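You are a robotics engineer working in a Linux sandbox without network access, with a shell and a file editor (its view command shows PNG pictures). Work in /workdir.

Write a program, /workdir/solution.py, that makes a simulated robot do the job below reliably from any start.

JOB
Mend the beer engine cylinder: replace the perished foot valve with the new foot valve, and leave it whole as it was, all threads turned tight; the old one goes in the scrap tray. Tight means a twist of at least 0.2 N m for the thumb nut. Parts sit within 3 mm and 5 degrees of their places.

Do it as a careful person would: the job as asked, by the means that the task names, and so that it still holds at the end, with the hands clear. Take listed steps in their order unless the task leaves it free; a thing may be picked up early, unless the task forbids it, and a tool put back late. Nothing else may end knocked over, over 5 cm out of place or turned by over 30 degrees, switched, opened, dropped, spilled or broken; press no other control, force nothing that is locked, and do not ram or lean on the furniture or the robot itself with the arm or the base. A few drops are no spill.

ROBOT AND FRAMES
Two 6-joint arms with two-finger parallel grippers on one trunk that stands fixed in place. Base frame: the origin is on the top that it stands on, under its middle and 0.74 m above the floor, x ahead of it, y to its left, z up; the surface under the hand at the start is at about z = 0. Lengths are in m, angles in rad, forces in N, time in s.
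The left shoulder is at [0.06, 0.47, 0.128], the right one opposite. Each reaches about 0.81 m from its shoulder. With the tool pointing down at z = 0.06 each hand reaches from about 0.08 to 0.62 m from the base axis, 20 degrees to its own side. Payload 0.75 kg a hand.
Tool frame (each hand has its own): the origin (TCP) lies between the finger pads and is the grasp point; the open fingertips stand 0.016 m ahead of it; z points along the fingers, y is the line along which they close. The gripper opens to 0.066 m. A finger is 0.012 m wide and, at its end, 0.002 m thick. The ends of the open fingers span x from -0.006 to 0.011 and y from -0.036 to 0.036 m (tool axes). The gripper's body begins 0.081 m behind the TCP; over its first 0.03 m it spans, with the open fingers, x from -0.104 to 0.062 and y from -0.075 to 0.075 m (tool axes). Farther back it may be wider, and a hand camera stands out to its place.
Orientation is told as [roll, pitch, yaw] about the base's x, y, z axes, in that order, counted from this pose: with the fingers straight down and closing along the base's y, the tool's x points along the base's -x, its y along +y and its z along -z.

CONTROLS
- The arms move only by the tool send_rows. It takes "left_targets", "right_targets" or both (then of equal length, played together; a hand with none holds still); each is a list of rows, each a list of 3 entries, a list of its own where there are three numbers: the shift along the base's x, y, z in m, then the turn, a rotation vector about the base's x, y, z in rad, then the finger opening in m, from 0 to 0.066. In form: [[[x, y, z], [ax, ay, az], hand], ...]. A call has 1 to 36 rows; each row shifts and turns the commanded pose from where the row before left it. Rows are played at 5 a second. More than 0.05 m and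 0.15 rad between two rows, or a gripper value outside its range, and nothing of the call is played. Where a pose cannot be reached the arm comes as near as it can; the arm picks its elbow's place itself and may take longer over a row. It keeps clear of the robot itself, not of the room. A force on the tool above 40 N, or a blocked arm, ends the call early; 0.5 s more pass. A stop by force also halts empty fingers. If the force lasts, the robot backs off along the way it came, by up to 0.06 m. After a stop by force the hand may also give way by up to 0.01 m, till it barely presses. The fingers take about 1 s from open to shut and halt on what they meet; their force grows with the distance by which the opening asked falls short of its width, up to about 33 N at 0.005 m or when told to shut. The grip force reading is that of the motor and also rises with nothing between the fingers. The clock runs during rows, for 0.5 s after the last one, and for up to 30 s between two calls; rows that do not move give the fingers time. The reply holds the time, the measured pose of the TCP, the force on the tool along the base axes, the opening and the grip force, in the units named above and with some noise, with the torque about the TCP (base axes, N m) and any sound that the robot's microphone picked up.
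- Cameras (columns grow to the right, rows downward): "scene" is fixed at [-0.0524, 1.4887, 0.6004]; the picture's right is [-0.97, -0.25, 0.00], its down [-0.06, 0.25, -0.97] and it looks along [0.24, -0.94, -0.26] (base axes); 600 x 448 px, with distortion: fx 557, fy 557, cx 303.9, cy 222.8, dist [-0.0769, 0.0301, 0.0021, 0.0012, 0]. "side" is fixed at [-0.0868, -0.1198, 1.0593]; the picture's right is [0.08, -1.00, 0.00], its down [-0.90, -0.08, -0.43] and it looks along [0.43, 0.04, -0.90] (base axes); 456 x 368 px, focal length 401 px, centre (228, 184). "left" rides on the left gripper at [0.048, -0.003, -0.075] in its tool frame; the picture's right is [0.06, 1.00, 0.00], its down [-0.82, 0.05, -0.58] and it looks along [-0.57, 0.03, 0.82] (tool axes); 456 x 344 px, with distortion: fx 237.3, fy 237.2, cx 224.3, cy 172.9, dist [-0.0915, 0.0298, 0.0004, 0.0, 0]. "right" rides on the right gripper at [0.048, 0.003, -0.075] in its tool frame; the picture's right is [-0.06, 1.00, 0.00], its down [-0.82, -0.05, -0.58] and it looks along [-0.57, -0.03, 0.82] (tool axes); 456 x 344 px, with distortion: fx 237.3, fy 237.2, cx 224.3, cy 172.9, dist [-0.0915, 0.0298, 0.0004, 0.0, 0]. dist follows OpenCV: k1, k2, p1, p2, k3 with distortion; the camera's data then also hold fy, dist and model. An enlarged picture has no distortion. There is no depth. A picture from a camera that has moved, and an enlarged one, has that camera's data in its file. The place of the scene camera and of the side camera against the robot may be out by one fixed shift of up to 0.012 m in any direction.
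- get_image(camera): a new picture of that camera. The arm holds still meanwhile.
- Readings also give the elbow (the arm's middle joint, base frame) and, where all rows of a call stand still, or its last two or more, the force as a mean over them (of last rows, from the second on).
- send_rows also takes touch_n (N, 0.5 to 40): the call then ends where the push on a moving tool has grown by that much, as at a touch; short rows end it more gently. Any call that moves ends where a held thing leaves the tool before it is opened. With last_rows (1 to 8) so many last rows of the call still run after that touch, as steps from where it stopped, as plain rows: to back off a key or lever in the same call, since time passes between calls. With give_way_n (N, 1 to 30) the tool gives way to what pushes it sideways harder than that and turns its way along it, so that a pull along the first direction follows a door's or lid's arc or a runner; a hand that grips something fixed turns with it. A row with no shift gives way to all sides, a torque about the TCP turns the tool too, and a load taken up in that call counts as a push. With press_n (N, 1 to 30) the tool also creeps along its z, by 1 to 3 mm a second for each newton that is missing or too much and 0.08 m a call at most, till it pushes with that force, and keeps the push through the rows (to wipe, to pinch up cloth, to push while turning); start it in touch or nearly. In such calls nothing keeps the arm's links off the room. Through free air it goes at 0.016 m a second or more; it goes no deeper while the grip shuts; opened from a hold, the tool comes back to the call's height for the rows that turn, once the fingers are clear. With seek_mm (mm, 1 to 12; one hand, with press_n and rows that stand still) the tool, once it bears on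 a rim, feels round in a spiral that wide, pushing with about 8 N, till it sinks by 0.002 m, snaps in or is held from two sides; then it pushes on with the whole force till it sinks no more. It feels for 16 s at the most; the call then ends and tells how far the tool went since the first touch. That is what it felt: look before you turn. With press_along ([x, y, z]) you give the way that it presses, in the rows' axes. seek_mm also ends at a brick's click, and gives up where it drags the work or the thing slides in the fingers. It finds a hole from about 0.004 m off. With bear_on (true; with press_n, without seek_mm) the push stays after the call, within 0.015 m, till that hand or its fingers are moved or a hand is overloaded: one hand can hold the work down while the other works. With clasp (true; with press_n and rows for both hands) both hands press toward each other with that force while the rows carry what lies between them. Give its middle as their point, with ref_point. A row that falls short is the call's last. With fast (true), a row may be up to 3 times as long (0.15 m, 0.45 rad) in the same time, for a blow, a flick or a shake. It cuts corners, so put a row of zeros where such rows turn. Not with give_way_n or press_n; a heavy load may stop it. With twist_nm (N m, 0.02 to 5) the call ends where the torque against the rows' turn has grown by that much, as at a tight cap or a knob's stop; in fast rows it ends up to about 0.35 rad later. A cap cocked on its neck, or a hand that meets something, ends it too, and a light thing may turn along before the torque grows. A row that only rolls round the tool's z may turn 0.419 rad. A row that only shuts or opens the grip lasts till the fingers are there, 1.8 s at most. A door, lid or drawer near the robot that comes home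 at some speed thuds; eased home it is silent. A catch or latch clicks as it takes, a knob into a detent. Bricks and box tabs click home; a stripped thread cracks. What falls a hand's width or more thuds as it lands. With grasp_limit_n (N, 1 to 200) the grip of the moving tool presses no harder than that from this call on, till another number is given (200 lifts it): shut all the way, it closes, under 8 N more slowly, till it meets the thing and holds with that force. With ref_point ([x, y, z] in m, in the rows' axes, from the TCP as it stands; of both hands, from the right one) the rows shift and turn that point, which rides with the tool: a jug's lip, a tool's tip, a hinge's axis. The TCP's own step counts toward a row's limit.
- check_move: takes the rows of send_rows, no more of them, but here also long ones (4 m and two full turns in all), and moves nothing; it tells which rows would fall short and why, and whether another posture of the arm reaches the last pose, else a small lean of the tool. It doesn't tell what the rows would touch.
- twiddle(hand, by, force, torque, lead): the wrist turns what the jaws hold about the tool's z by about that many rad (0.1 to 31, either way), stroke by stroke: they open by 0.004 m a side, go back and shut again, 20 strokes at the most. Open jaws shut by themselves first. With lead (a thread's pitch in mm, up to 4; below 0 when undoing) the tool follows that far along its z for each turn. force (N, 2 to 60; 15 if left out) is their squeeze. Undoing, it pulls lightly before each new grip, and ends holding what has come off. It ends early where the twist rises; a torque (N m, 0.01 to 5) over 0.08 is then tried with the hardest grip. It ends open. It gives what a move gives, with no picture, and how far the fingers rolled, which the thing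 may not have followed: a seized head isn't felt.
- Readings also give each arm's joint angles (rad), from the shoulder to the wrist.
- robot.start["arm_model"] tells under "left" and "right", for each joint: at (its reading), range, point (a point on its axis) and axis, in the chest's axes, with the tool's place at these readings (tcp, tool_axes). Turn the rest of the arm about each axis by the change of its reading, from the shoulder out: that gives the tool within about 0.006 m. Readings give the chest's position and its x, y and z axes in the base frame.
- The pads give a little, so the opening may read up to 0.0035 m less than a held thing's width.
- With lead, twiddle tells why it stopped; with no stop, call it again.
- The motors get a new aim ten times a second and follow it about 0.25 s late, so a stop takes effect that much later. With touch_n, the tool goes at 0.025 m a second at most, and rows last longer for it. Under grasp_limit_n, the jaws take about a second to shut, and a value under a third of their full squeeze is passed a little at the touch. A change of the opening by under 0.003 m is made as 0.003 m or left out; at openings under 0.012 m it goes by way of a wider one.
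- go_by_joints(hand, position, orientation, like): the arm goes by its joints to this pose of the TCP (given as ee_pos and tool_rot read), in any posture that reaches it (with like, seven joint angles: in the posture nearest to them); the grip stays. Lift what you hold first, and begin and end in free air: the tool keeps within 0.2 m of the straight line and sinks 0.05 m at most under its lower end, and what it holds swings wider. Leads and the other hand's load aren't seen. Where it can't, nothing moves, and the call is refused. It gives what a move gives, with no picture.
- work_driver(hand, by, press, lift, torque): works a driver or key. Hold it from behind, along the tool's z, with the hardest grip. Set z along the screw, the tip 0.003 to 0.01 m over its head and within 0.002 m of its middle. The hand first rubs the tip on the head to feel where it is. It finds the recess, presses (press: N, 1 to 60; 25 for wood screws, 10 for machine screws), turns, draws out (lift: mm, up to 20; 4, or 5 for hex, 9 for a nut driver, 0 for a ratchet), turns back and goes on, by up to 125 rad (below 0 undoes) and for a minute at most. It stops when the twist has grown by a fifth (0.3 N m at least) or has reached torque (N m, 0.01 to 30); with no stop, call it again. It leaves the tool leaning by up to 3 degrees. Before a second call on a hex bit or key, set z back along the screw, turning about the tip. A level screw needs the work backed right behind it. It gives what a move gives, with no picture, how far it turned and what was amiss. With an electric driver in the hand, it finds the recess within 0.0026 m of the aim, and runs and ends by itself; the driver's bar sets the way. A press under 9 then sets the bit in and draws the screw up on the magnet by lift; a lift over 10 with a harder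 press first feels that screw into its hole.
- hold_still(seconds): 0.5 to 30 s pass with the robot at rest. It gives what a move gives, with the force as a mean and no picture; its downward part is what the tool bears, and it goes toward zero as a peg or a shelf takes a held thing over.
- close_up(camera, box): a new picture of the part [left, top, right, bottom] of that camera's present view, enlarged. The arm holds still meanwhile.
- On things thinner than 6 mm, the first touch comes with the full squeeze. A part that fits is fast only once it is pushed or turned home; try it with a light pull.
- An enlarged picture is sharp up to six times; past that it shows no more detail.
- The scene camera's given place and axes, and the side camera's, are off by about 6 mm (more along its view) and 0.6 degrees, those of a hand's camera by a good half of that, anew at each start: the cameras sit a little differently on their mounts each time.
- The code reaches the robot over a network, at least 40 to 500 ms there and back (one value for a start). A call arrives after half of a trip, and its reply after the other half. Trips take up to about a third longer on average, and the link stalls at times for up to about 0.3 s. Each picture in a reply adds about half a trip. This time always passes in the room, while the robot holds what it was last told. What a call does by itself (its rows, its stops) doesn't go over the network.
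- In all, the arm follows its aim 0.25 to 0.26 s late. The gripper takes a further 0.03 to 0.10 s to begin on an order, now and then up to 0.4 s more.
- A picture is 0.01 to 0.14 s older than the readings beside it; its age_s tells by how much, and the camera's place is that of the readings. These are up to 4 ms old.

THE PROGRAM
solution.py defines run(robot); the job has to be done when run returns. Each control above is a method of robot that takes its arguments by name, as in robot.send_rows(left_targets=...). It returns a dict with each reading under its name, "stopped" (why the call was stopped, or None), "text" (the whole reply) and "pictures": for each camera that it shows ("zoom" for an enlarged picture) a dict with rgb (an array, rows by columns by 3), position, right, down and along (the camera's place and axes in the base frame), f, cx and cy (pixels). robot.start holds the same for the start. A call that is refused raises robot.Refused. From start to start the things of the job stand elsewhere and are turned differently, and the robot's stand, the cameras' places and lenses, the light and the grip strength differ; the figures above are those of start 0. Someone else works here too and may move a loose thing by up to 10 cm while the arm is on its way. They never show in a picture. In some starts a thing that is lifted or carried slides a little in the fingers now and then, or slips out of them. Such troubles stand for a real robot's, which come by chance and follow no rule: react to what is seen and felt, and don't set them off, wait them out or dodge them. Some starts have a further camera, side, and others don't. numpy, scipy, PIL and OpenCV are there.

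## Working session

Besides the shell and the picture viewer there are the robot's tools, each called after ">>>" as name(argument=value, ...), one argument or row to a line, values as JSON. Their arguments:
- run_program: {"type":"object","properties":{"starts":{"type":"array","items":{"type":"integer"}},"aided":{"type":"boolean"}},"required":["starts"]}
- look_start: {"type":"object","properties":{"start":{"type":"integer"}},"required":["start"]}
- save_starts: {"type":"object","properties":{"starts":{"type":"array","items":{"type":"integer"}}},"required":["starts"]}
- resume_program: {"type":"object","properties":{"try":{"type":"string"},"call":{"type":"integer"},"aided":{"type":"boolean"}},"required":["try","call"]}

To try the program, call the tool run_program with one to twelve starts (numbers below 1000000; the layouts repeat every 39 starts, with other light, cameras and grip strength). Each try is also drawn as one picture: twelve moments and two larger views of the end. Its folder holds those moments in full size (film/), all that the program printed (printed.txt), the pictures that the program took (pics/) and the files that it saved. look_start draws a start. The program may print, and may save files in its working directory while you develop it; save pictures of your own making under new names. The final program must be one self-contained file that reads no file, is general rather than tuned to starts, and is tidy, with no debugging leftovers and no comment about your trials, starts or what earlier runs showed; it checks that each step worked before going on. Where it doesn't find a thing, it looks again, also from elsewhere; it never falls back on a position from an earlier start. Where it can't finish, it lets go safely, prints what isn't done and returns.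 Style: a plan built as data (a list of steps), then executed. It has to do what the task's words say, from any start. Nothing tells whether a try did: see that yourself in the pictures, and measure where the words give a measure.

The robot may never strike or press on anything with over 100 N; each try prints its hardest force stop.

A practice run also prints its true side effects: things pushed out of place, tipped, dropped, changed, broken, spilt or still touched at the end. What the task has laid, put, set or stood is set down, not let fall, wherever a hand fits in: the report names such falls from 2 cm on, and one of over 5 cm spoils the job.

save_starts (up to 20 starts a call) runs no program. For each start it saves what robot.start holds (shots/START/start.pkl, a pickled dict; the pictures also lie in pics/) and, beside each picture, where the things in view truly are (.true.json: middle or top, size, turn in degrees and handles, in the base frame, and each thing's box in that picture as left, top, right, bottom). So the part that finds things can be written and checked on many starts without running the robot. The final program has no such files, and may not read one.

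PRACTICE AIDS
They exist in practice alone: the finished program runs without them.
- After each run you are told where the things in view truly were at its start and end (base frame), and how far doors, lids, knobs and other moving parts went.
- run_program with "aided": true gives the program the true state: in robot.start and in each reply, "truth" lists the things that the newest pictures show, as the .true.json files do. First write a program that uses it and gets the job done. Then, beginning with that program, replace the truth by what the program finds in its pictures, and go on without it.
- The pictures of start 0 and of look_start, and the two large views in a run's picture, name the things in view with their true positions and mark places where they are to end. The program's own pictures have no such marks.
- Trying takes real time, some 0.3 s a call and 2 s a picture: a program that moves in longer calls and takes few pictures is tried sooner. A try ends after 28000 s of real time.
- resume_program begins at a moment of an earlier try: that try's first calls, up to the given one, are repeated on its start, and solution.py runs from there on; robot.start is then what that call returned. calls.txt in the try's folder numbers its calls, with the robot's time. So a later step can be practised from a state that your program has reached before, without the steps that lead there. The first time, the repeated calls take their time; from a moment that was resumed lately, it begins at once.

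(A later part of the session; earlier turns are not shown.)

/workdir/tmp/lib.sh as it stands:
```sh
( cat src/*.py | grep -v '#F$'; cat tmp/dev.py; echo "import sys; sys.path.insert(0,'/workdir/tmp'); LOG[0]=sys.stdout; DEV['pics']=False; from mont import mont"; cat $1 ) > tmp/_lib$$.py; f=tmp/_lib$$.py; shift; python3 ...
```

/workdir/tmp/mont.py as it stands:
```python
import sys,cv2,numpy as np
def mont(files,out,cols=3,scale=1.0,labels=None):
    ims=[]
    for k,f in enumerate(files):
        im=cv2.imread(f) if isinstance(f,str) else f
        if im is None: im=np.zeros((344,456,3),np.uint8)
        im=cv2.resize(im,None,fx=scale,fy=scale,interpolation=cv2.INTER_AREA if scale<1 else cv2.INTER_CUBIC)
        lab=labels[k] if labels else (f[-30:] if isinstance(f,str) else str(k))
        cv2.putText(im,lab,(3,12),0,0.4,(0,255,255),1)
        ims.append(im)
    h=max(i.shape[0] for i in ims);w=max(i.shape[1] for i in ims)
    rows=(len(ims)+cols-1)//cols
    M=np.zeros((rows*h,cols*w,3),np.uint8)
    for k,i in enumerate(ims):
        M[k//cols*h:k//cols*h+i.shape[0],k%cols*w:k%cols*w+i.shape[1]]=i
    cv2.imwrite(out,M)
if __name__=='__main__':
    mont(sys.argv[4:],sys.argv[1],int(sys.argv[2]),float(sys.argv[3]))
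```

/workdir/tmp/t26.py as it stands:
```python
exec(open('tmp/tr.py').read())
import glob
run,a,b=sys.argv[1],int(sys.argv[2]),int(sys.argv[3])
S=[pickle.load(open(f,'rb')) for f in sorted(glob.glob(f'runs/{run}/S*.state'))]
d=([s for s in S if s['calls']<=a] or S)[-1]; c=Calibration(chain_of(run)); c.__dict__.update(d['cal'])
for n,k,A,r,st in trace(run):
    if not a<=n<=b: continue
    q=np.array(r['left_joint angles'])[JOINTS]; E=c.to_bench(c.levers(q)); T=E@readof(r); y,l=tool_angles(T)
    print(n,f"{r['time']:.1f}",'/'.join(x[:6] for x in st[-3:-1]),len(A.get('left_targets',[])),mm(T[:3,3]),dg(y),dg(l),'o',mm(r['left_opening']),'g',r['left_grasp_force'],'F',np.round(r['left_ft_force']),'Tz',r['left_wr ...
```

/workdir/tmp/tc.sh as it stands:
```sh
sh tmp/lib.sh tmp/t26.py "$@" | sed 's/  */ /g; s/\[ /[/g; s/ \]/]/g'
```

>>> run_program(
  starts=[2,3,7,8,9,12,14,77],
)

```text
start 2: the program ran to its end; ended at 433 s after 256 calls; force stops 0; side effects: none; picture: runs/038_start2/film.png
truly, at the start (base frame, m): foot valve middle [0.392, 0.24, 0.017], turned -17.0 degrees; valve cage middle [0.284, 0.203, 0.047], turned -87.0 degrees; steel barrel middle [0.284, 0.203, 0.097], turned -87.0 degrees; piston middle [0.284, 0.203, 0.136], turned -87.0 degrees; top cover middle [0.284, 0.203, 0.165], turned -87.0 degrees; thumb nut middle [0.282, 0.253, 0.172], turned -87.0 degrees; thumb nut middle [0.286, 0.153, 0.172], turned -87.0 degrees; scrap tray top [0.207, 0.06, 0.004], turned 148.0 degrees; tasting glass middle [0.279, -0.603, 0.035], turned 93.0 degrees; tasting glass middle [0.367, -0.599, 0.035], turned 93.0 degrees; tasting glass middle [0.455, -0.595, 0.035], turned 93.0 degrees; leaflet middle [0.556, 0.182, 0.133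], turned -88.0 degrees; red miniature middle [0.458, -0.68, 0.053], turned -87.0 degrees; coil spring middle [0.318, -0.196, 0.037], turned 93.0 degrees; valve spindle middle [0.376, -0.193, 0.043], turned 93.0 degrees; scrap tray middle [0.207, 0.06, 0.013], turned 148.0 degrees
truly, at the end (base frame, m): foot valve middle [0.392, 0.24, 0.017], turned -17.0 degrees; valve cage middle [0.283, 0.203, 0.047], turned -88.0 degrees; steel barrel middle [0.283, 0.203, 0.098], turned -88.0 degrees; piston middle [0.437, 0.523, 0.076], turned 132.0 degrees; top cover middle [0.315, 0.485, 0.016], turned -28.0 degrees; thumb nut middle [0.28, 0.379, 0.007], turned -120.0 degrees; thumb nut middle [0.344, 0.374, 0.007], turned -127.0 degrees; scrap tray top [0.207, 0.06, 0.004], turned 148.0 degrees; tasting glass middle [0.279, -0.603, 0.035], turned 93.0 degrees; tasting glass middle [0.367, -0.599, 0.035], turned 93.0 degrees; leaflet middle [0.556, 0.182, 0.133], turned -88.0 degrees; tasting glass middle [0.455, -0.595, 0.035], turned 93.0 degrees; red miniature middle [0.458, -0.68, 0.053], turned -87.0 degrees; coil spring middle [0.318, -0.196, 0.037], turned 93.0 degrees; valve spindle middle [0.376, -0.193, 0.043], turned 93.0 degrees; blue miniature middle [0.461, -0.746, 0.053], turned -87.0 degrees
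drops {6: 0.44, 5: 0.92}
Trouble while trying to take out the piston: injected drop
Trouble while trying to take out the piston: the arm does not reach there
Trouble while trying to take out the piston: the arm does not reach there
Trouble while trying to take out the piston: the arm does not reach there
Trouble while trying to take out the piston: the arm does not reach there
Trouble while trying to take out the piston: the arm does not reach there
Trouble while trying to take out the piston: the arm does not reach there
Trouble while trying to take out the piston: the arm does not reach there
Trouble while trying to let go safely: the arm does not reach there
Trouble while trying to let go safely: the arm does not reach there
Trouble while trying to let go safely: the arm does not reach there
Trouble while trying to let go safely: the arm does not reach there
Trouble while trying to let go safely: the arm does not reach there
Trouble while trying to let go safely: the arm does not reach there
Trouble while trying to let go safely: the arm does not reach there
Trouble while trying to let go safely: the arm does not reach there
Not done: take out the piston; take off the barrel; take out the valve cage; put the perished valve in the scrap tray; fit the new valve; put back the valve cage; put back the barrel; put back the piston; put back the cover; run the left nut down; run the right nut down; tighten the nuts; make sure that the cylinder is whole; make sure that the perished valve is in the scrap tray; take the hand clear

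start 3: the program ran to its end; ended at 2767 s after 1091 calls; force stops 0; side effects: none; picture: runs/038_start3/film.png
truly, at the start (base frame, m): foot valve middle [0.226, 0.297, 0.017], turned 22.0 degrees; steel barrel middle [0.295, 0.186, 0.097], turned -84.0 degrees; piston middle [0.295, 0.186, 0.136], turned -84.0 degrees; top cover middle [0.295, 0.186, 0.165], turned -84.0 degrees; thumb nut middle [0.29, 0.236, 0.172], turned -84.0 degrees; thumb nut middle [0.3, 0.136, 0.172], turned -84.0 degrees; scrap tray top [0.375, 0.03, 0.004], turned -129.0 degrees; tasting glass middle [0.342, -0.619, 0.035], turned 96.0 degrees; tasting glass middle [0.43, -0.609, 0.035], turned 96.0 degrees; tasting glass middle [0.517, -0.6, 0.035], turned 96.0 degrees; coil spring middle [0.355, -0.21, 0.037], turned 96.0 degrees; valve spindle middle [0.413, -0.204, 0.043], turned 96.0 degrees; red miniature middle [0.525, -0.684, 0.053], turned -84.0 degrees; leaflet middle [0.591, 0.177, 0.133], turned -87.0 degrees; sealing ring middle [0.349, -0.152, 0.033], turned 96.0 degrees
truly, at the end (base frame, m): foot valve middle [0.226, 0.297, 0.017], turned 22.0 degrees; valve cage middle [0.295, 0.186, 0.047], turned -84.0 degrees; steel barrel middle [0.295, 0.186, 0.098], turned -84.0 degrees; piston middle [0.295, 0.186, 0.136], turned -84.0 degrees; top cover middle [0.445, 0.215, 0.02], turned 100.0 degrees; thumb nut middle [0.16, 0.121, 0.007], turned 166.0 degrees; thumb nut middle [0.184, 0.053, 0.007], turned -133.0 degrees; scrap tray top [0.375, 0.03, 0.004], turned -129.0 degrees; tasting glass middle [0.342, -0.619, 0.035], turned 96.0 degrees; tasting glass middle [0.43, -0.609, 0.035], turned 96.0 degrees; tasting glass middle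 [0.517, -0.6, 0.035], turned 96.0 degrees; coil spring middle [0.355, -0.21, 0.037], turned 96.0 degrees; valve spindle middle [0.413, -0.204, 0.043], turned 96.0 degrees; red miniature middle [0.525, -0.684, 0.053], turned -84.0 degrees; sealing ring middle [0.349, -0.152, 0.033], turned 96.0 degrees
drops {4: 0.54, 8: 0.76}
Trouble while trying to take off the cover: injected drop
Trouble while trying to take off the cover: the cover was not found
Trouble while trying to take off the cover: the cover was not found
Trouble while trying to take off the cover: the cover was not found
Trouble while trying to take off the cover: the cover was not found
Trouble while trying to take off the cover: the cover was not found
Trouble while trying to take off the cover: the cover was not found
Trouble while trying to take off the cover: the cover was not found
Not done: take off the cover; take out the piston; take off the barrel; take out the valve cage; put the perished valve in the scrap tray; fit the new valve; put back the valve cage; put back the barrel; put back the piston; put back the cover; run the left nut down; run the right nut down; tighten the nuts; make sure that the cylinder is whole; make sure that the perished valve is in the scrap tray; take the hand clear

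start 7: the program ran to its end; ended at 1041 s after 461 calls; force stops 1, the hardest at 44 N; side effects: none; picture: runs/038_start7/film.png
truly, at the start (base frame, m): foot valve middle [0.122, 0.229, 0.017], turned 5.0 degrees; valve cage middle [0.297, 0.19, 0.047], turned -85.0 degrees; steel barrel middle [0.297, 0.19, 0.097], turned -85.0 degrees; piston middle [0.297, 0.19, 0.136], turned -85.0 degrees; top cover middle [0.297, 0.19, 0.165], turned -85.0 degrees; thumb nut middle [0.292, 0.24, 0.172], turned -85.0 degrees; thumb nut middle [0.301, 0.14, 0.172], turned -85.0 degrees; scrap tray top [0.428, 0.021, 0.004], turned 143.0 degrees; tasting glass middle [0.329, -0.615, 0.035], turned 95.0 degrees; tasting glass middle [0.416, -0.607, 0.035], turned 95.0 degrees; tasting glass middle [0.504, -0.599, 0.035], turned 95.0 degrees; coil spring middle [0.349, -0.207, 0.037], turned 95.0 degrees; valve spindle middle [0.407, -0.201, 0.043], turned 95.0 degrees; leaflet middle [0.601, 0.266, 0.133], turned -88.0 degrees; red miniature middle [0.511, -0.684, 0.053], turned -85.0 degrees; sealing ring middle [0.344, -0.149, 0.033], turned 95.0 degrees
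truly, at the end (base frame, m): foot valve middle [0.122, 0.229, 0.017], turned 5.0 degrees; valve cage middle [0.04, 0.13, 0.013], turned -100.0 degrees; steel barrel middle [0.446, 0.229, 0.058], turned -55.0 degrees; piston middle [0.347, 0.479, 0.076], turned 76.0 degrees; top cover middle [0.29, 0.382, 0.016], turned -60.0 degrees; thumb nut middle [0.181, 0.059, 0.007], turned -169.0 degrees; thumb nut middle [0.157, 0.135, 0.007], turned 169.0 degrees; perished foot valve middle [0.429, 0.015, 0.016], turned -89.0 degrees; scrap tray top [0.427, 0.02, 0.004], turned 143.0 degrees; scrap tray middle [0.427, 0.02, 0.013], turned 143.0 degrees; sealing ring middle [0.344, -0.149, 0.033], turned 95.0 degrees; measure badge middle [0.402, -0.146, 0.022], turned -85.0 degrees; valve spindle middle [0.407, -0.201, 0.043], turned 95.0 degrees; leaflet middle [0.605, 0.265, 0.133], turned -89.0 degrees; coil spring middle [0.349, -0.207, 0.037], turned 95.0 degrees; tasting glass middle [0.329, -0.615, 0.035], turned 95.0 degrees
drops {5: 0.73, 8: 0.35}
Trouble while trying to take off the right nut: the arm was stopped (stopped in row 2 (left hand): the force on the tool passed its limit at 44 N (the readings are from after the stop); the commanded pose is now the measured one)
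Trouble while trying to take out the piston: injected drop
Trouble while trying to put the perished valve in the scrap tray: injected drop

start 8: the program ran to its end; ended at 4984 s after 1475 calls; force stops 0; side effects: old valve was dropped, not set down; picture: runs/038_start8/film.png
truly, at the start (base frame, m): foot valve middle [0.355, 0.034, 0.017], turned 20.0 degrees; valve cage middle [0.264, 0.191, 0.047], turned -87.0 degrees; steel barrel middle [0.264, 0.191, 0.097], turned -87.0 degrees; piston middle [0.264, 0.191, 0.136], turned -87.0 degrees; top cover middle [0.264, 0.191, 0.165], turned -87.0 degrees; thumb nut middle [0.261, 0.241, 0.172], turned -87.0 degrees; thumb nut middle [0.266, 0.141, 0.172], turned -87.0 degrees; scrap tray top [0.379, 0.253, 0.004], turned 154.0 degrees; tasting glass middle [0.35, -0.611, 0.035], turned 93.0 degrees; tasting glass middle [0.262, -0.615, 0.035], turned 93.0 degrees; tasting glass middle [0.438, -0.607, 0.035], turned 93.0 degrees; scrap tray middle [0.379, 0.253, 0.013], turned 154.0 degrees; red miniature middle [0.441, -0.691, 0.053], turned -87.0 degrees; coil spring middle [0.3, -0.208, 0.037], turned 93.0 degrees; valve spindle middle [0.358, -0.205, 0.043], turned 93.0 degrees; leaflet middle [0.57, 0.202, 0.133], turned -86.0 degrees
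truly, at the end (base frame, m): foot valve middle [0.355, 0.034, 0.017], turned 20.0 degrees; valve cage middle [0.283, 0.359, 0.013], turned -57.0 degrees; steel barrel middle [0.06, 0.231, 0.058], turned -164.0 degrees; piston middle [0.163, 0.025, 0.076], turned -99.0 degrees; top cover middle [0.294, 0.457, 0.016], turned -27.0 degrees; thumb nut middle [0.123, 0.186, 0.007], turned -78.0 degrees; thumb nut middle [0.164, 0.122, 0.007], turned -142.0 degrees; perished foot valve middle [0.208, 0.14, 0.014], turned -180.0 degrees; scrap tray top [0.379, 0.253, 0.004], turned 154.0 degrees; tasting glass middle [0.35, -0.611, 0.035], turned 93.0 degrees; tasting glass middle [0.262, -0.615, 0.035], turned 93.0 degrees; scrap tray middle [0.379, 0.253, 0.013], turned 154.0 degrees; tasting glass middle [0.438, -0.607, 0.035], turned 93.0 degrees; red miniature middle [0.441, -0.691, 0.053], turned -87.0 degrees; coil spring middle [0.3, -0.208, 0.037], turned 93.0 degrees; valve spindle middle [0.358, -0.205, 0.043], turned 93.0 degrees
drops {6: 0.76, 8: 0.44}
Trouble while trying to take off the left nut: the arm was stopped (stopped in row 5 (left hand): the held thing left the tool; the commanded pose is now the measured one)
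Trouble while trying to take off the barrel: injected drop
Trouble while trying to put the perished valve in the scrap tray: injected drop
Trouble while trying to put the perished valve in the scrap tray: the old valve was not found
Trouble while trying to put the perished valve in the scrap tray: the old valve was not found
Trouble while trying to put the perished valve in the scrap tray: the old valve was not found
Trouble while trying to put the perished valve in the scrap tray: the old valve was not found
Trouble while trying to put the perished valve in the scrap tray: the old valve was not found
Trouble while trying to put the perished valve in the scrap tray: the old valve was not found
Trouble while trying to put the perished valve in the scrap tray: the old valve was not found
Not done: put the perished valve in the scrap tray; fit the new valve; put back the valve cage; put back the barrel; put back the piston; put back the cover; run the left nut down; run the right nut down; tighten the nuts; make sure that the cylinder is whole; make sure that the perished valve is in the scrap tray; take the hand clear

start 9: the program ran to its end; ended at 794 s after 430 calls; force stops 0; side effects: none; picture: runs/038_start9/film.png
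truly, at the start (base frame, m): foot valve middle [0.293, 0.328, 0.017], turned -32.0 degrees; steel barrel middle [0.265, 0.183, 0.097], turned -92.0 degrees; piston middle [0.265, 0.183, 0.136], turned -92.0 degrees; top cover middle [0.265, 0.183, 0.165], turned -92.0 degrees; thumb nut middle [0.267, 0.233, 0.172], turned -92.0 degrees; thumb nut middle [0.264, 0.133, 0.172], turned -92.0 degrees; scrap tray top [0.348, 0.036, 0.004], turned -67.0 degrees; tasting glass middle [0.286, -0.624, 0.035], turned 88.0 degrees; tasting glass middle [0.374, -0.627, 0.035], turned 88.0 degrees; tasting glass middle [0.198, -0.621, 0.035], turned 88.0 degrees; red miniature middle [0.37, -0.711, 0.053], turned -92.0 degrees; leaflet middle [0.566, -0.348, 0.133], turned -92.0 degrees; valve spindle middle [0.327, -0.22, 0.043], turned 88.0 degrees; coil spring middle [0.269, -0.218, 0.037], turned 88.0 degrees; blue miniature middle [0.368, -0.777, 0.053], turned -92.0 degrees; sealing ring middle [0.271, -0.16, 0.033], turned 88.0 degrees
truly, at the end (base frame, m): foot valve middle [0.293, 0.328, 0.017], turned -32.0 degrees; valve cage middle [0.288, 0.414, 0.013], turned -47.0 degrees; steel barrel middle [0.072, 0.091, 0.058], turned 13.0 degrees; piston middle [0.018, 0.152, 0.076], turned -137.0 degrees; top cover middle [0.173, 0.026, 0.019], turned -68.0 degrees; thumb nut middle [0.123, 0.13, 0.007], turned 162.0 degrees; thumb nut middle [0.135, 0.063, 0.008], turned -148.0 degrees; perished foot valve middle [0.342, 0.037, 0.016], turned -82.0 degrees; scrap tray top [0.35, 0.036, 0.004], turned -67.0 degrees; scrap tray middle [0.35, 0.036, 0.013], turned -67.0 degrees; sealing ring middle [0.271, -0.16, 0.033], turned 88.0 degrees; measure badge middle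 [0.329, -0.164, 0.022], turned -92.0 degrees; leaflet middle [0.56, 0.279, 0.133], turned -100.0 degrees; tasting glass middle [0.286, -0.624, 0.035], turned 88.0 degrees; tasting glass middle [0.374, -0.627, 0.035], turned 88.0 degrees; tasting glass middle [0.198, -0.621, 0.035], turned 88.0 degrees
drops {4: 0.75, 8: 0.43}
Trouble while trying to take off the cover: injected drop
Trouble while trying to put the perished valve in the scrap tray: injected drop
Trouble while trying to put the perished valve in the scrap tray: the old valve does not stay where it is seen
Trouble while trying to put the perished valve in the scrap tray: the old valve does not stay where it is seen

start 12: the program ran to its end; ended at 514 s after 330 calls; force stops 0; side effects: none; picture: runs/038_start12/film.png
truly, at the start (base frame, m): foot valve middle [0.198, 0.271, 0.017], turned 145.0 degrees; valve cage middle [0.286, 0.2, 0.047], turned -85.0 degrees; steel barrel middle [0.286, 0.2, 0.097], turned -85.0 degrees; piston middle [0.286, 0.2, 0.136], turned -85.0 degrees; top cover middle [0.286, 0.2, 0.165], turned -85.0 degrees; thumb nut middle [0.282, 0.249, 0.172], turned -85.0 degrees; thumb nut middle [0.291, 0.15, 0.172], turned -85.0 degrees; scrap tray top [0.404, 0.285, 0.004], turned 115.0 degrees; tasting glass middle [0.319, -0.606, 0.035], turned 95.0 degrees; tasting glass middle [0.407, -0.598, 0.035], turned 95.0 degrees; tasting glass middle [0.494, -0.59, 0.035], turned 95.0 degrees; scrap tray middle [0.404, 0.285, 0.013], turned 115.0 degrees; red miniature middle [0.501, -0.675, 0.053], turned -85.0 degrees; coil spring middle [0.339, -0.197, 0.037], turned 95.0 degrees; valve spindle middle [0.397, -0.192, 0.043], turned 95.0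 degrees; leaflet middle [0.584, 0.235, 0.133], turned -86.0 degrees
truly, at the end (base frame, m): foot valve middle [0.198, 0.271, 0.017], turned 145.0 degrees; valve cage middle [0.301, 0.478, 0.013], turned -40.0 degrees; steel barrel middle [0.045, 0.131, 0.058], turned -145.0 degrees; piston middle [0.192, 0.042, 0.076], turned -100.0 degrees; top cover middle [0.297, 0.34, 0.017], turned -69.0 degrees; thumb nut middle [0.146, 0.187, 0.007], turned 150.0 degrees; thumb nut middle [0.153, 0.12, 0.007], turned -160.0 degrees; perished foot valve middle [0.407, 0.286, 0.018], turned 91.0 degrees; scrap tray top [0.405, 0.285, 0.004], turned 115.0 degrees; scrap tray middle [0.405, 0.285, 0.013], turned 115.0 degrees; leaflet middle [0.584, 0.235, 0.133], turned -86.0 degrees; tasting glass middle [0.319, -0.606, 0.035], turned 95.0 degrees; tasting glass middle [0.407, -0.598, 0.035], turned 95.0 degrees; tasting glass middle [0.494, -0.59, 0.035], turned 95.0 degrees; red miniature middle [0.501, -0.675, 0.053], turned -85.0 degrees; coil spring middle [0.339, -0.197, 0.037], turned 95.0 degrees
drops {8: 0.65, 4: 0.59}
Trouble while trying to take off the cover: injected drop
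Trouble while trying to put the perished valve in the scrap tray: injected drop

start 14: the program ran to its end; ended at 577 s after 385 calls; force stops 0; side effects: none; picture: runs/038_start14/film.png
truly, at the start (base frame, m): foot valve middle [0.399, 0.034, 0.017], turned -66.0 degrees; valve cage middle [0.305, 0.166, 0.047], turned -90.0 degrees; steel barrel middle [0.305, 0.166, 0.097], turned -90.0 degrees; piston middle [0.305, 0.166, 0.136], turned -90.0 degrees; top cover middle [0.305, 0.166, 0.165], turned -90.0 degrees; thumb nut middle [0.305, 0.216, 0.172], turned -90.0 degrees; thumb nut middle [0.304, 0.116, 0.172], turned -90.0 degrees; scrap tray top [0.381, -0.061, 0.004], turned -89.0 degrees; tasting glass middle [0.262, -0.638, 0.035], turned 90.0 degrees; tasting glass middle [0.35, -0.639, 0.035], turned 90.0 degrees; tasting glass middle [0.438, -0.639, 0.035], turned 90.0 degrees; coil spring middle [0.32, -0.234, 0.037], turned 90.0 degrees; valve spindle middle [0.378, -0.234, 0.043], turned 90.0 degrees; red miniature middle [0.437, -0.724, 0.053], turned -90.0 degrees; leaflet middle [0.622, -0.354, 0.133], turned -90.0 degrees; sealing ring middle [0.321, -0.176, 0.033], turned 90.0 degrees
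truly, at the end (base frame, m): foot valve middle [0.399, 0.034, 0.017], turned -66.0 degrees; valve cage middle [0.048, 0.139, 0.013], turned -105.0 degrees; steel barrel middle [0.372, 0.374, 0.058], turned -45.0 degrees; piston middle [0.444, 0.246, 0.076], turned -60.0 degrees; top cover middle [0.301, 0.299, 0.017], turned -48.0 degrees; thumb nut middle [0.164, 0.166, 0.007], turned 143.0 degrees; thumb nut middle [0.165, 0.098, 0.007], turned -163.0 degrees; perished foot valve middle [0.38, -0.072, 0.018], turned -132.0 degrees; scrap tray top [0.381, -0.061, 0.004], turned -89.0 degrees; scrap tray middle [0.381, -0.061, 0.013], turned -89.0 degrees; sealing ring middle [0.321, -0.176, 0.033], turned 90.0 degrees; measure badge middle [0.379, -0.178, 0.022], turned -90.0 degrees; valve spindle middle [0.378, -0.234, 0.043], turned 90.0 degrees; coil spring middle [0.32, -0.234, 0.037], turned 90.0 degrees; leaflet middle [0.613, 0.16, 0.133], turned -90.0 degrees; tasting glass middle [0.262, -0.638, 0.035], turned 90.0 degrees
drops {8: 0.84, 4: 0.38}
Trouble while trying to take off the cover: injected drop
Trouble while trying to put the perished valve in the scrap tray: injected drop
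Trouble while trying to put the perished valve in the scrap tray: the old valve has swung in the fingers

start 77: the program ran to its end; ended at 697 s after 414 calls; force stops 4, the hardest at 52 N; side effects: none; picture: runs/038_start77/film.png
truly, at the start (base frame, m): foot valve middle [0.266, 0.305, 0.017], turned -33.0 degrees; valve cage middle [0.21, 0.188, 0.047], turned -85.0 degrees; steel barrel middle [0.21, 0.188, 0.097], turned -85.0 degrees; piston middle [0.21, 0.188, 0.136], turned -85.0 degrees; top cover middle [0.21, 0.188, 0.165], turned -85.0 degrees; thumb nut middle [0.206, 0.237, 0.172], turned -85.0 degrees; thumb nut middle [0.214, 0.138, 0.172], turned -85.0 degrees; scrap tray top [0.342, 0.024, 0.004], turned -142.0 degrees; tasting glass middle [0.326, -0.611, 0.035], turned 95.0 degrees; tasting glass middle [0.238, -0.618, 0.035], turned 95.0 degrees; tasting glass middle [0.413, -0.603, 0.035], turned 95.0 degrees; red miniature middle [0.419, -0.688, 0.053], turned -85.0 degrees; leaflet middle [0.505, 0.297, 0.133], turned -84.0 degrees; valve spindle middle [0.319, -0.205, 0.043], turned 95.0 degrees; coil spring middle [0.261, -0.21, 0.037], turned 95.0 degrees; leaflet middle [0.571, -0.304, 0.133], turned -85.0 degrees
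truly, at the end (base frame, m): foot valve middle [0.266, 0.305, 0.017], turned -33.0 degrees; valve cage middle [0.003, 0.19, 0.027], turned 81.0 degrees; steel barrel middle [-0.035, 0.136, 0.058], turned -126.0 degrees; piston middle [-0.032, 0.2, 0.076], turned -130.0 degrees; top cover middle [0.075, 0.203, 0.016], turned -116.0 degrees; thumb nut middle [0.35, 0.138, 0.007], turned -163.0 degrees; thumb nut middle [0.139, 0.025, 0.007], turned -108.0 degrees; perished foot valve middle [0.211, 0.188, 0.035], turned -85.0 degrees; scrap tray top [0.342, 0.024, 0.004], turned -142.0 degrees; tasting glass middle [0.326, -0.611, 0.035], turned 95.0 degrees; leaflet middle [0.505, 0.297, 0.133], turned -84.0 degrees; tasting glass middle [0.238, -0.618, 0.035], turned 95.0 degrees; tasting glass middle [0.413, -0.603, 0.035], turned 95.0 degrees; red miniature middle [0.419, -0.688, 0.053], turned -85.0 degrees; valve spindle middle [0.319, -0.205, 0.043], turned 95.0 degrees; coil spring middle [0.261, -0.21, 0.037], turned 95.0 degrees
drops {6: 0.86, 7: 0.18}
Trouble while trying to take off the barrel: injected drop
Trouble while trying to take out the valve cage: injected drop
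Trouble while trying to take out the valve cage: the arm was stopped (stopped in row 1 (left hand): the force on the tool passed its limit at 45 N (the readings are from after the stop); the commanded pose is now the measured one)
Trouble while trying to take out the valve cage: the arm was stopped (stopped in row 1 (left hand): the force on the tool passed its limit at 41 N (the readings are from after the stop); the commanded pose is now the measured one)
Trouble while trying to take out the valve cage: the arm was stopped (stopped in row 3 (left hand): the force on the tool passed its limit at 46 N (the readings are from after the stop); the commanded pose is now the measured one)
Trouble while trying to take out the valve cage: the arm was stopped (stopped in row 3 (left hand): the force on the tool passed its limit at 52 N (the readings are from after the stop); the commanded pose is now the measured one)
Trouble while trying to take out the valve cage: the hand has no room at the cage
Trouble while trying to take out the valve cage: the hand has no room at the cage
Trouble while trying to take out the valve cage: the hand has no room at the cage
Not done: take out the valve cage; put the perished valve in the scrap tray; fit the new valve; put back the valve cage; put back the barrel; put back the piston; put back the cover; run the left nut down; run the right nut down; tighten the nuts; make sure that the cylinder is whole; make sure that the perished valve is in the scrap tray; take the hand clear
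```

```bash
cd /workdir; c(){ sed 's/  */ /g; s/\[ /[/g; s/ \]/]/g' | cut -c1-${1:-170}; }; echo == 7; grep -B12 -m1 -A8 "STOP" runs/038_start7/log.txt | c; grep -m1 TROUBLE runs/038_start7/log.txt | cut -c170-; echo == 2; grep -A14 INJECTED runs/038_start2/log.txt | c 200
```

```text
== 7
 pull 5.6 -1.8
 choose room 0.028 yaw -17.6 lean [-0.9 -0.3] at [-123.7 -119.9 18.4]
 [029_held] share 0.53/0.49 n 194 d [-0.7 0.1 0.6] [-0. -0.3 0.] at [-0.3 0.2 18.9] tilt 179.1 yaw -32.6
 [0.53 0.5 0.46 0.44]
 lowered t=187 off [-1. -0.7 -0.4] [-0.4 0. -0.4] F [-0.7, -0.8, 1.0] Tz -0.04 o 22.7 q5 1.10
 bears t=188 off [-1. -0.5 -0.9] [-0.4 0. -0.4] F [-0.1, -1.1, 2.9] Tz -0.08 o 22.7 q5 1.10
 [030_left_nut] share 0.60/0.59 n 263 d [-1. 0.3 0.4] [1. 0.1 -0.] at [-126. -120.2 -0.4] tilt 0.5 yaw -165.4
STEP 3 take off the right nut t=192 call 106 cpu 20
 [031_glance]
 [032_glance]
 [033_sight] share 0.82/0.80 n 108 d [0.2 -1. 0.5] [-0.1 -0.2 0.] 
 [034_right_nut] share 0.61/0.57 n 250 d [0.3 0.2 -0.2] [0.4 -1.6 0.] at [0.3 -49.8 164.8] tilt 1.6 yaw -0.0
 STOP stopped in row 2 (left hand): the force on the tool passed its limit at 44 N (the readings are from after the stop); the commanded pose is now the measured one
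TROUBLE the arm was stopped (stopped in row 2 (left hand): the force on the tool passed its limit at 44 N (the readings are from after the stop); the commanded pose is no
 [035_glance]
 [036_glance]
 [037_glance]
 [038_sight] share 0.81/0.78 n 112 d [0.4 -0.8 0.5] [-0.2 -0.1 0.1] 
 [039_right_nut] share 0.55/0.53 n 254 d [-0. -0.2 -0.2] [-0.1 0. -0.] at [0.3 -50. 164.6] tilt 1.5 yaw -0.0
 shut on right nut: 23.8
 stroke t=245 off [0.6 -0.6 0.6] [-0.5 -0.1 -0.] F [3.2, -3.1, 0.0] Tz -0.07 o 22.7 q5 2.79
ow the measured one) t 212.3 call 119 at [ -3.4 -52.2 195.8] ['unscrew:1849', 'settle:982', 'go:955', 'dropping:2103', 'rows:886']
== 2
INJECTED DROP piston
TROUBLE injected drop t 329.8 call 195 at [229.3 295.9 168.4] ['park:1723', 'put_by:1691', 'set_down:1664', 'travel:1272', 'reach:1268', 'go:955', 'dropping:2102']
 DROPPED piston [228.3 297.1 46.6]
 find piston
 [037_piston] share 0.67/0.57 n 141 d [31.9 -27.8 23.7] [-15.1 96.7 13.3] at [260.2 269.3 23.7] tilt 97.6 yaw -162.6
 [038_piston] share 0.55/0.45 n 256 d [-1.8 -0. 0.] [0. 0.7 0.3] at [257. 269.5 25.8] tilt 98.3 yaw -163.9
 [039_glance]
 [040_rack] share 0.33/0.29 n 211 d [8.2 44.9 0.] [-0. 0. 167.4] at [271.6 438.7 0.] tilt 0.0 yaw 167.4
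 [041_rack] share 0.31/0.30 n 121 d [15.9 24.9 0.] [-0. 0. 134.8] at [321.3 418.7 0.] tilt 0.0 yaw 134.8
 [042_rack] share 0.40/0.26 n 223 d [7.3 5.5 -0.] [0. -0. 90.2] at [357.7 396.2 -0.] tilt 0.0 yaw 90.2
 [043_glance]
 choose room 0.028 yaw 18.1 lean [-0.7 2.1] at [297.8 282.9 31.1]
 [044_piston] share 0.75/0.72 n 302 d [-0.7 0. 1.] [0.6 0.7 0.9] at [256.2 269.5 27.] tilt 98.8 yaw -168.3
 grip at t=370 off [-0.6 0.2 -1.1] [0.2 -0.1 -0.1] F [-0.5, 0.2, 0.5] Tz 0.04 o 40.0 q5 0.30
 shut on piston: 9.0
```

```bash
cd /workdir; c(){ sed 's/  */ /g; s/\[ /[/g; s/ \]/]/g' | cut -c1-${1:-170}; }; sh tmp/tc.sh 038_start7 112 122;  echo == 2; grep -A42 INJECTED runs/038_start2/log.txt | tail -28 | grep -v "glance\|_rack" | c 200; python3 tmp/mont.py tmp/m.png 3 0.8 runs/038_start7/034_right_nut.jpg runs/038_start7/039_right_nut.jpg runs/038_start7/033_sight.jpg
```

```text
112 202.9 unscre/over_r 0 [-4.5 -53.4 234.8] -59.4 [0.4 0.3] o 33.8 g 0.1 F [1. -1. 1.] Tz 0.0 q5 0.05 
115 206.6 roll/droppi 7 [-4.2 -52.8 233.] 137.8 [0.7 0.2] o 33.8 g 0.1 F [-1. 0. 2.] Tz 0.03 q5 -2.79 
116 208.4 go/droppi 5 [-4.5 -51. 195.6] 136.8 [-1.3 -0.6] o 33.6 g 0.1 F [-0. -1. 13.] Tz 0.13 q5 -2.81 
117 209.7 go/droppi 2 [-3.2 -52.1 195.4] 136.8 [-1.6 -0.8] o 33.4 g 0.1 F [-5. 1. 25.] Tz 0.01 q5 -2.81 
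118 210.9 go/droppi 2 [-2.8 -52. 195.4] 137.2 [-1.7 -0.7] o 33.0 g 0.1 F [-8. 2. 34.] Tz -0.02 q5 -2.81 
119 212.3 go/droppi 2 [-3. -52.4 195.7] 137.4 [-1.4 -0.4] o 33.6 g 0.2 F [0. -1. 5.] Tz -0.02 q5 -2.81 STOP
120 213.7 go/droppi 3 [-1.7 -53.6 235.4] 137.4 [-1.8 -0.9] o 33.8 g 0.1 F [-1. 1. -2.] Tz 0.01 q5 -2.81 
121 219.4 go/droppi 24 [-156.4 49.9 205.3] -77.7 [-4.7 -1.9] o 65.8 g 0.0 F [2. -3. 1.] Tz -0.07 q5 0.06 
== 2
 choose room 0.028 yaw 164.6 lean [-0.6 -2.2] at [196.8 307.1 31.5]
 [045_held] share 0.76/0.68 n 310 d [-0.4 0.2 -0.2] [0. -0.2 0.1] at [40.7 0. 5.5] tilt 84.5 yaw 2.1
 [0.76 0.75 0.5 0.41]
 lowered t=384 off [-0.7 0.4 0.1] [-0.1 0.1 0.1] F [-3.9, -0.4, 2.0] Tz 0.03 o 9.0 q5 2.77
 bears t=385 off [0.4 0.7 -0.1] [0.2 -0.1 -0.1] F [-4.1, 0.1, 4.0] Tz 0.04 o 9.0 q5 2.77
 [046_piston] share 0.70/0.68 n 290 d [1.4 6.9 -0.7] [-1.6 -0.3 1.7] at [238.4 303.7 26.7] tilt 98.7 yaw -23.1
 choose room 0.028 yaw -13.4 lean [-10.4 -43.5] at [194.5 314.2 30.6]
 [052_piston] share 0.66/0.66 n 229 d [1.2 -0.6 0.8] [0.3 -0.1 -0.3] at [239.7 303.1 27.5] tilt 98.7 yaw -21.4
 grip at t=416 off [0.6 0.2 0.4] [-0. -0.1 0.1] F [-0.2, 1.0, 0.9] Tz 0.02 o 40.0 q5 -2.21
 shut on piston: 9.0
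 choose room 0.028 yaw -16.6 lean [14.4 47.9] at [176.3 312.3 45.4]
 [053_held] share 0.74/0.69 n 94 d [-1. 0.2 -0.5] [-0. -0.1 -0.2] at [-29.6 0.1 33.5] tilt 126.0 yaw -3.0
 [0.74 0.66 0.63 0.64]
 lowered t=428 off [-0.5 -0.8 -0.2] [0. 0.1 -0.1] F [0.5, 1.0, -0.1] Tz -0.05 o 9.0 q5 -0.30
 lowered t=429 off [-0.8 -0.6 -1.] [0. 0.1 -0.1] F [1.2, -0.3, 2.0] Tz 0.0 o 9.0 q5 -0.30
 bears t=430 off [-0.8 -0.6 -1.] [0. 0.1 -0.1] F [0.3, 0.1, 1.7] Tz 0.0 o 9.0 q5 -0.30
TROUBLE the arm does not reach there t 432.8 call 256 at [175.8 311.4 84.8] ['park:1719', 'stand_up:1709', 'put_by:1691', 'set_down:1670', 'rise:1224', 'plumb:965', 'go:940']
TROUBLE the arm does not reach there t 432.8 call 256 at [175.8 311.4 84.8] ['recover:1956', 'free_hand:1950', 'rise:1224', 'plumb:965', 'go:940']
TROUBLE the arm does not reach there t 432.8 call 256 at [175.8 311.4 84.8] ['recover:1956', 'free_hand:1950', 'rise:1224', 'plumb:965', 'go:940']
TROUBLE the arm does not reach there t 432.8 call 256 at [175.8 311.4 84.8] ['recover:1956', 'free_hand:1950', 'rise:1224', 'plumb:965', 'go:940']
TROUBLE the arm does not reach there t 432.8 call 256 at [175.8 311.4 84.8] ['recover:1956', 'free_hand:1950', 'rise:1224', 'plumb:965', 'go:940']
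TROUBLE the arm does not reach there t 432.8 call 256 at [175.8 311.4 84.8] ['recover:1956', 'free_hand:1950', 'rise:1224', 'plumb:965', 'go:940']
TROUBLE the arm does not reach there t 432.8 call 256 at [175.8 311.4 84.8] ['recover:1956', 'free_hand:1950', 'rise:1224', 'plumb:965', 'go:940']
```

View /workdir/tmp/m.png

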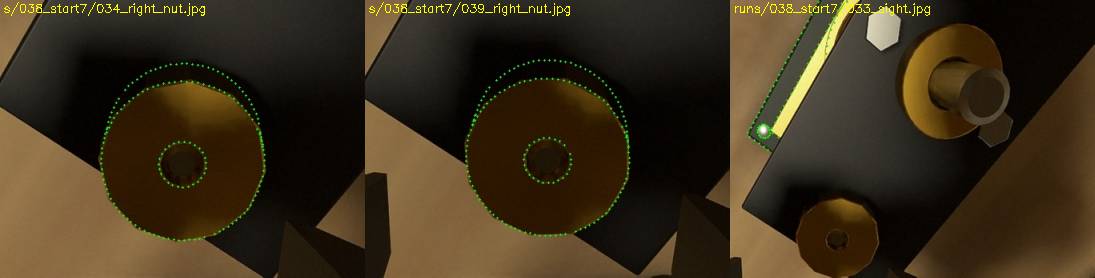

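```bash
cd /workdir; c(){ sed 's/  */ /g; s/\[ /[/g; s/ \]/]/g; s/ d \[.*\] at/ at/' | cut -c1-${1:-170}; }; for r in 3 8; do echo == $r; tac runs/038_start$r/log.txt | sed '/INJECTED/q' | tac | head -22 | c 110; done; ls runs/038_start3/film | tail -3
```

```text
== 3
INJECTED DROP cover
TROUBLE injected drop t 284.6 call 179 at [16.2 158. 139.1] ['park:1723', 'put_by:1691', 'set_down:1664', 'tra
 DROPPED cover [16.2 158.9 116.8]
 find cover
 [037_cover] share 0.03/0.02 n 348 at [15.1 155.6 1.2] tilt 0.0 yaw 162.3
 [038_cover] share 0.18/0.17 n 362 at [172.7 -5.5 18.1] tilt 3.7 yaw 75.1
 [039_cover] share 0.19/0.16 n 324 at [175.1 31.7 -1.7] tilt 1.2 yaw 75.2
 [040_cover] share 0.15/0.14 n 281 at [186. -30.3 -2.3] tilt 1.4 yaw 57.8
 [041_glance]
 [042_cover] share 0.09/0.06 n 349 at [11.5 147. -3.9] tilt 0.1 yaw 30.6
 [043_cover] share 0.12/0.10 n 328 at [163.4 433.3 2.4] tilt 2.3 yaw 163.8
 [044_cover] share 0.25/0.12 n 326 at [136.3 393.9 4.2] tilt 1.8 yaw 89.5
 [045_cover] share 0.26/0.13 n 308 at [198.4 474.1 23.] tilt 3.2 yaw 85.8
 [046_glance]
 [047_cover] share 0.06/0.05 n 367 at [10. 146.5 7.] tilt 0.4 yaw 149.5
 [048_cover] share 0.22/0.10 n 223 at [164.1 241.1 -4.1] tilt 0.2 yaw 0.1
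 [049_cover] share 0.23/0.07 n 255 at [159.4 218.6 -1.6] tilt 0.4 yaw 0.1
 [050_cover] share 0.57/0.34 n 158 at [241.5 115.4 0.8] tilt 1.1 yaw -4.1
 [051_glance]
 [052_cover] share 0.20/0.07 n 301 at [-8.7 142. -2.2] tilt 1.7 yaw 0.2
 [053_cover] share 0.29/0.24 n 303 at [165.9 431.8 2.7] tilt 1.8 yaw -0.6
 [054_cover] share 0.29/0.25 n 337 at [123.6 404.6 -5.6] tilt 1.7 yaw 88.2
== 8
INJECTED DROP old valve
TROUBLE injected drop t 634.9 call 384 at [50.2 76.9 218.4] ['scrap:1747', 'in_tray:1730', '<genexpr>:1326', '
 DROPPED old valve [52.6 75.2 179.]
 find old valve
 [106_old_valve] share 0.28/0.26 n 90 at [55.1 61.4 15.4] tilt 86.6 yaw -178.6
 [107_old_valve] share 0.33/0.30 n 112 at [-105.7 -40.7 29.8] tilt 122.8 yaw 117.7
 [108_old_valve] share 0.26/0.23 n 136 at [108.4 97.6 1.2] tilt 56.3 yaw 148.7
 [109_old_valve] share 0.39/0.21 n 148 at [146.7 129.2 18.3] tilt 92.9 yaw -91.5
 [110_glance]
 [111_old_valve] share 0.28/0.26 n 117 at [14.1 61.8 58.6] tilt 122.6 yaw 91.9
 [112_old_valve] share 0.25/0.22 n 116 at [83.2 114.2 27.9] tilt 133.5 yaw 149.3
 [113_old_valve] share 0.31/0.25 n 80 at [47.3 90.3 12.7] tilt 94.3 yaw 152.6
 [114_old_valve] share 0.30/0.29 n 71 at [77.1 357.3 17.2] tilt 90.6 yaw -85.8
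 [115_old_valve] share 0.24/0.23 n 108 at [137.4 238.1 31.3] tilt 117.4 yaw -151.2
 [116_old_valve] share 0.28/0.26 n 89 at [214.9 379.9 12.4] tilt 89.2 yaw -1.1
 [117_glance]
 [118_old_valve] share 0.25/0.21 n 119 at [0.8 27.8 75.9] tilt 126.4 yaw -121.5
 [119_old_valve] share 0.27/0.26 n 107 at [87.8 59.3 5.9] tilt 49.5 yaw 149.2
 [120_old_valve] share 0.27/0.25 n 121 at [35.2 73.1 39.1] tilt 177.5 yaw -179.5
 [121_old_valve] share 0.37/0.36 n 107 at [-94.7 -38.3 26.2] tilt 117.6 yaw 89.7
 [122_old_valve] share 0.26/0.25 n 104 at [-148.8 72.1 21.1] tilt 118.8 yaw 29.9
 [123_old_valve] share 0.41/0.36 n 107 at [-99.1 -43.5 24.5] tilt 126.6 yaw 91.5
09_2127s.png
10_2491s.png
11_2767s.png
```

```bash
cd /workdir; a=runs/038_start3; b=runs/038_start8; python3 tmp/mont.py tmp/m.png 3 0.8 $a/038_cover.jpg $a/039_cover.jpg $a/050_cover.jpg $b/107_old_valve.jpg $b/121_old_valve.jpg $b/111_old_valve.jpg; python3 tmp/mont.py tmp/m2.png 2 0.8 $b/110_glance.jpg $b/117_glance.jpg $b/124_glance.jpg $a/041_glance.jpg
```

```text
(no output)
```

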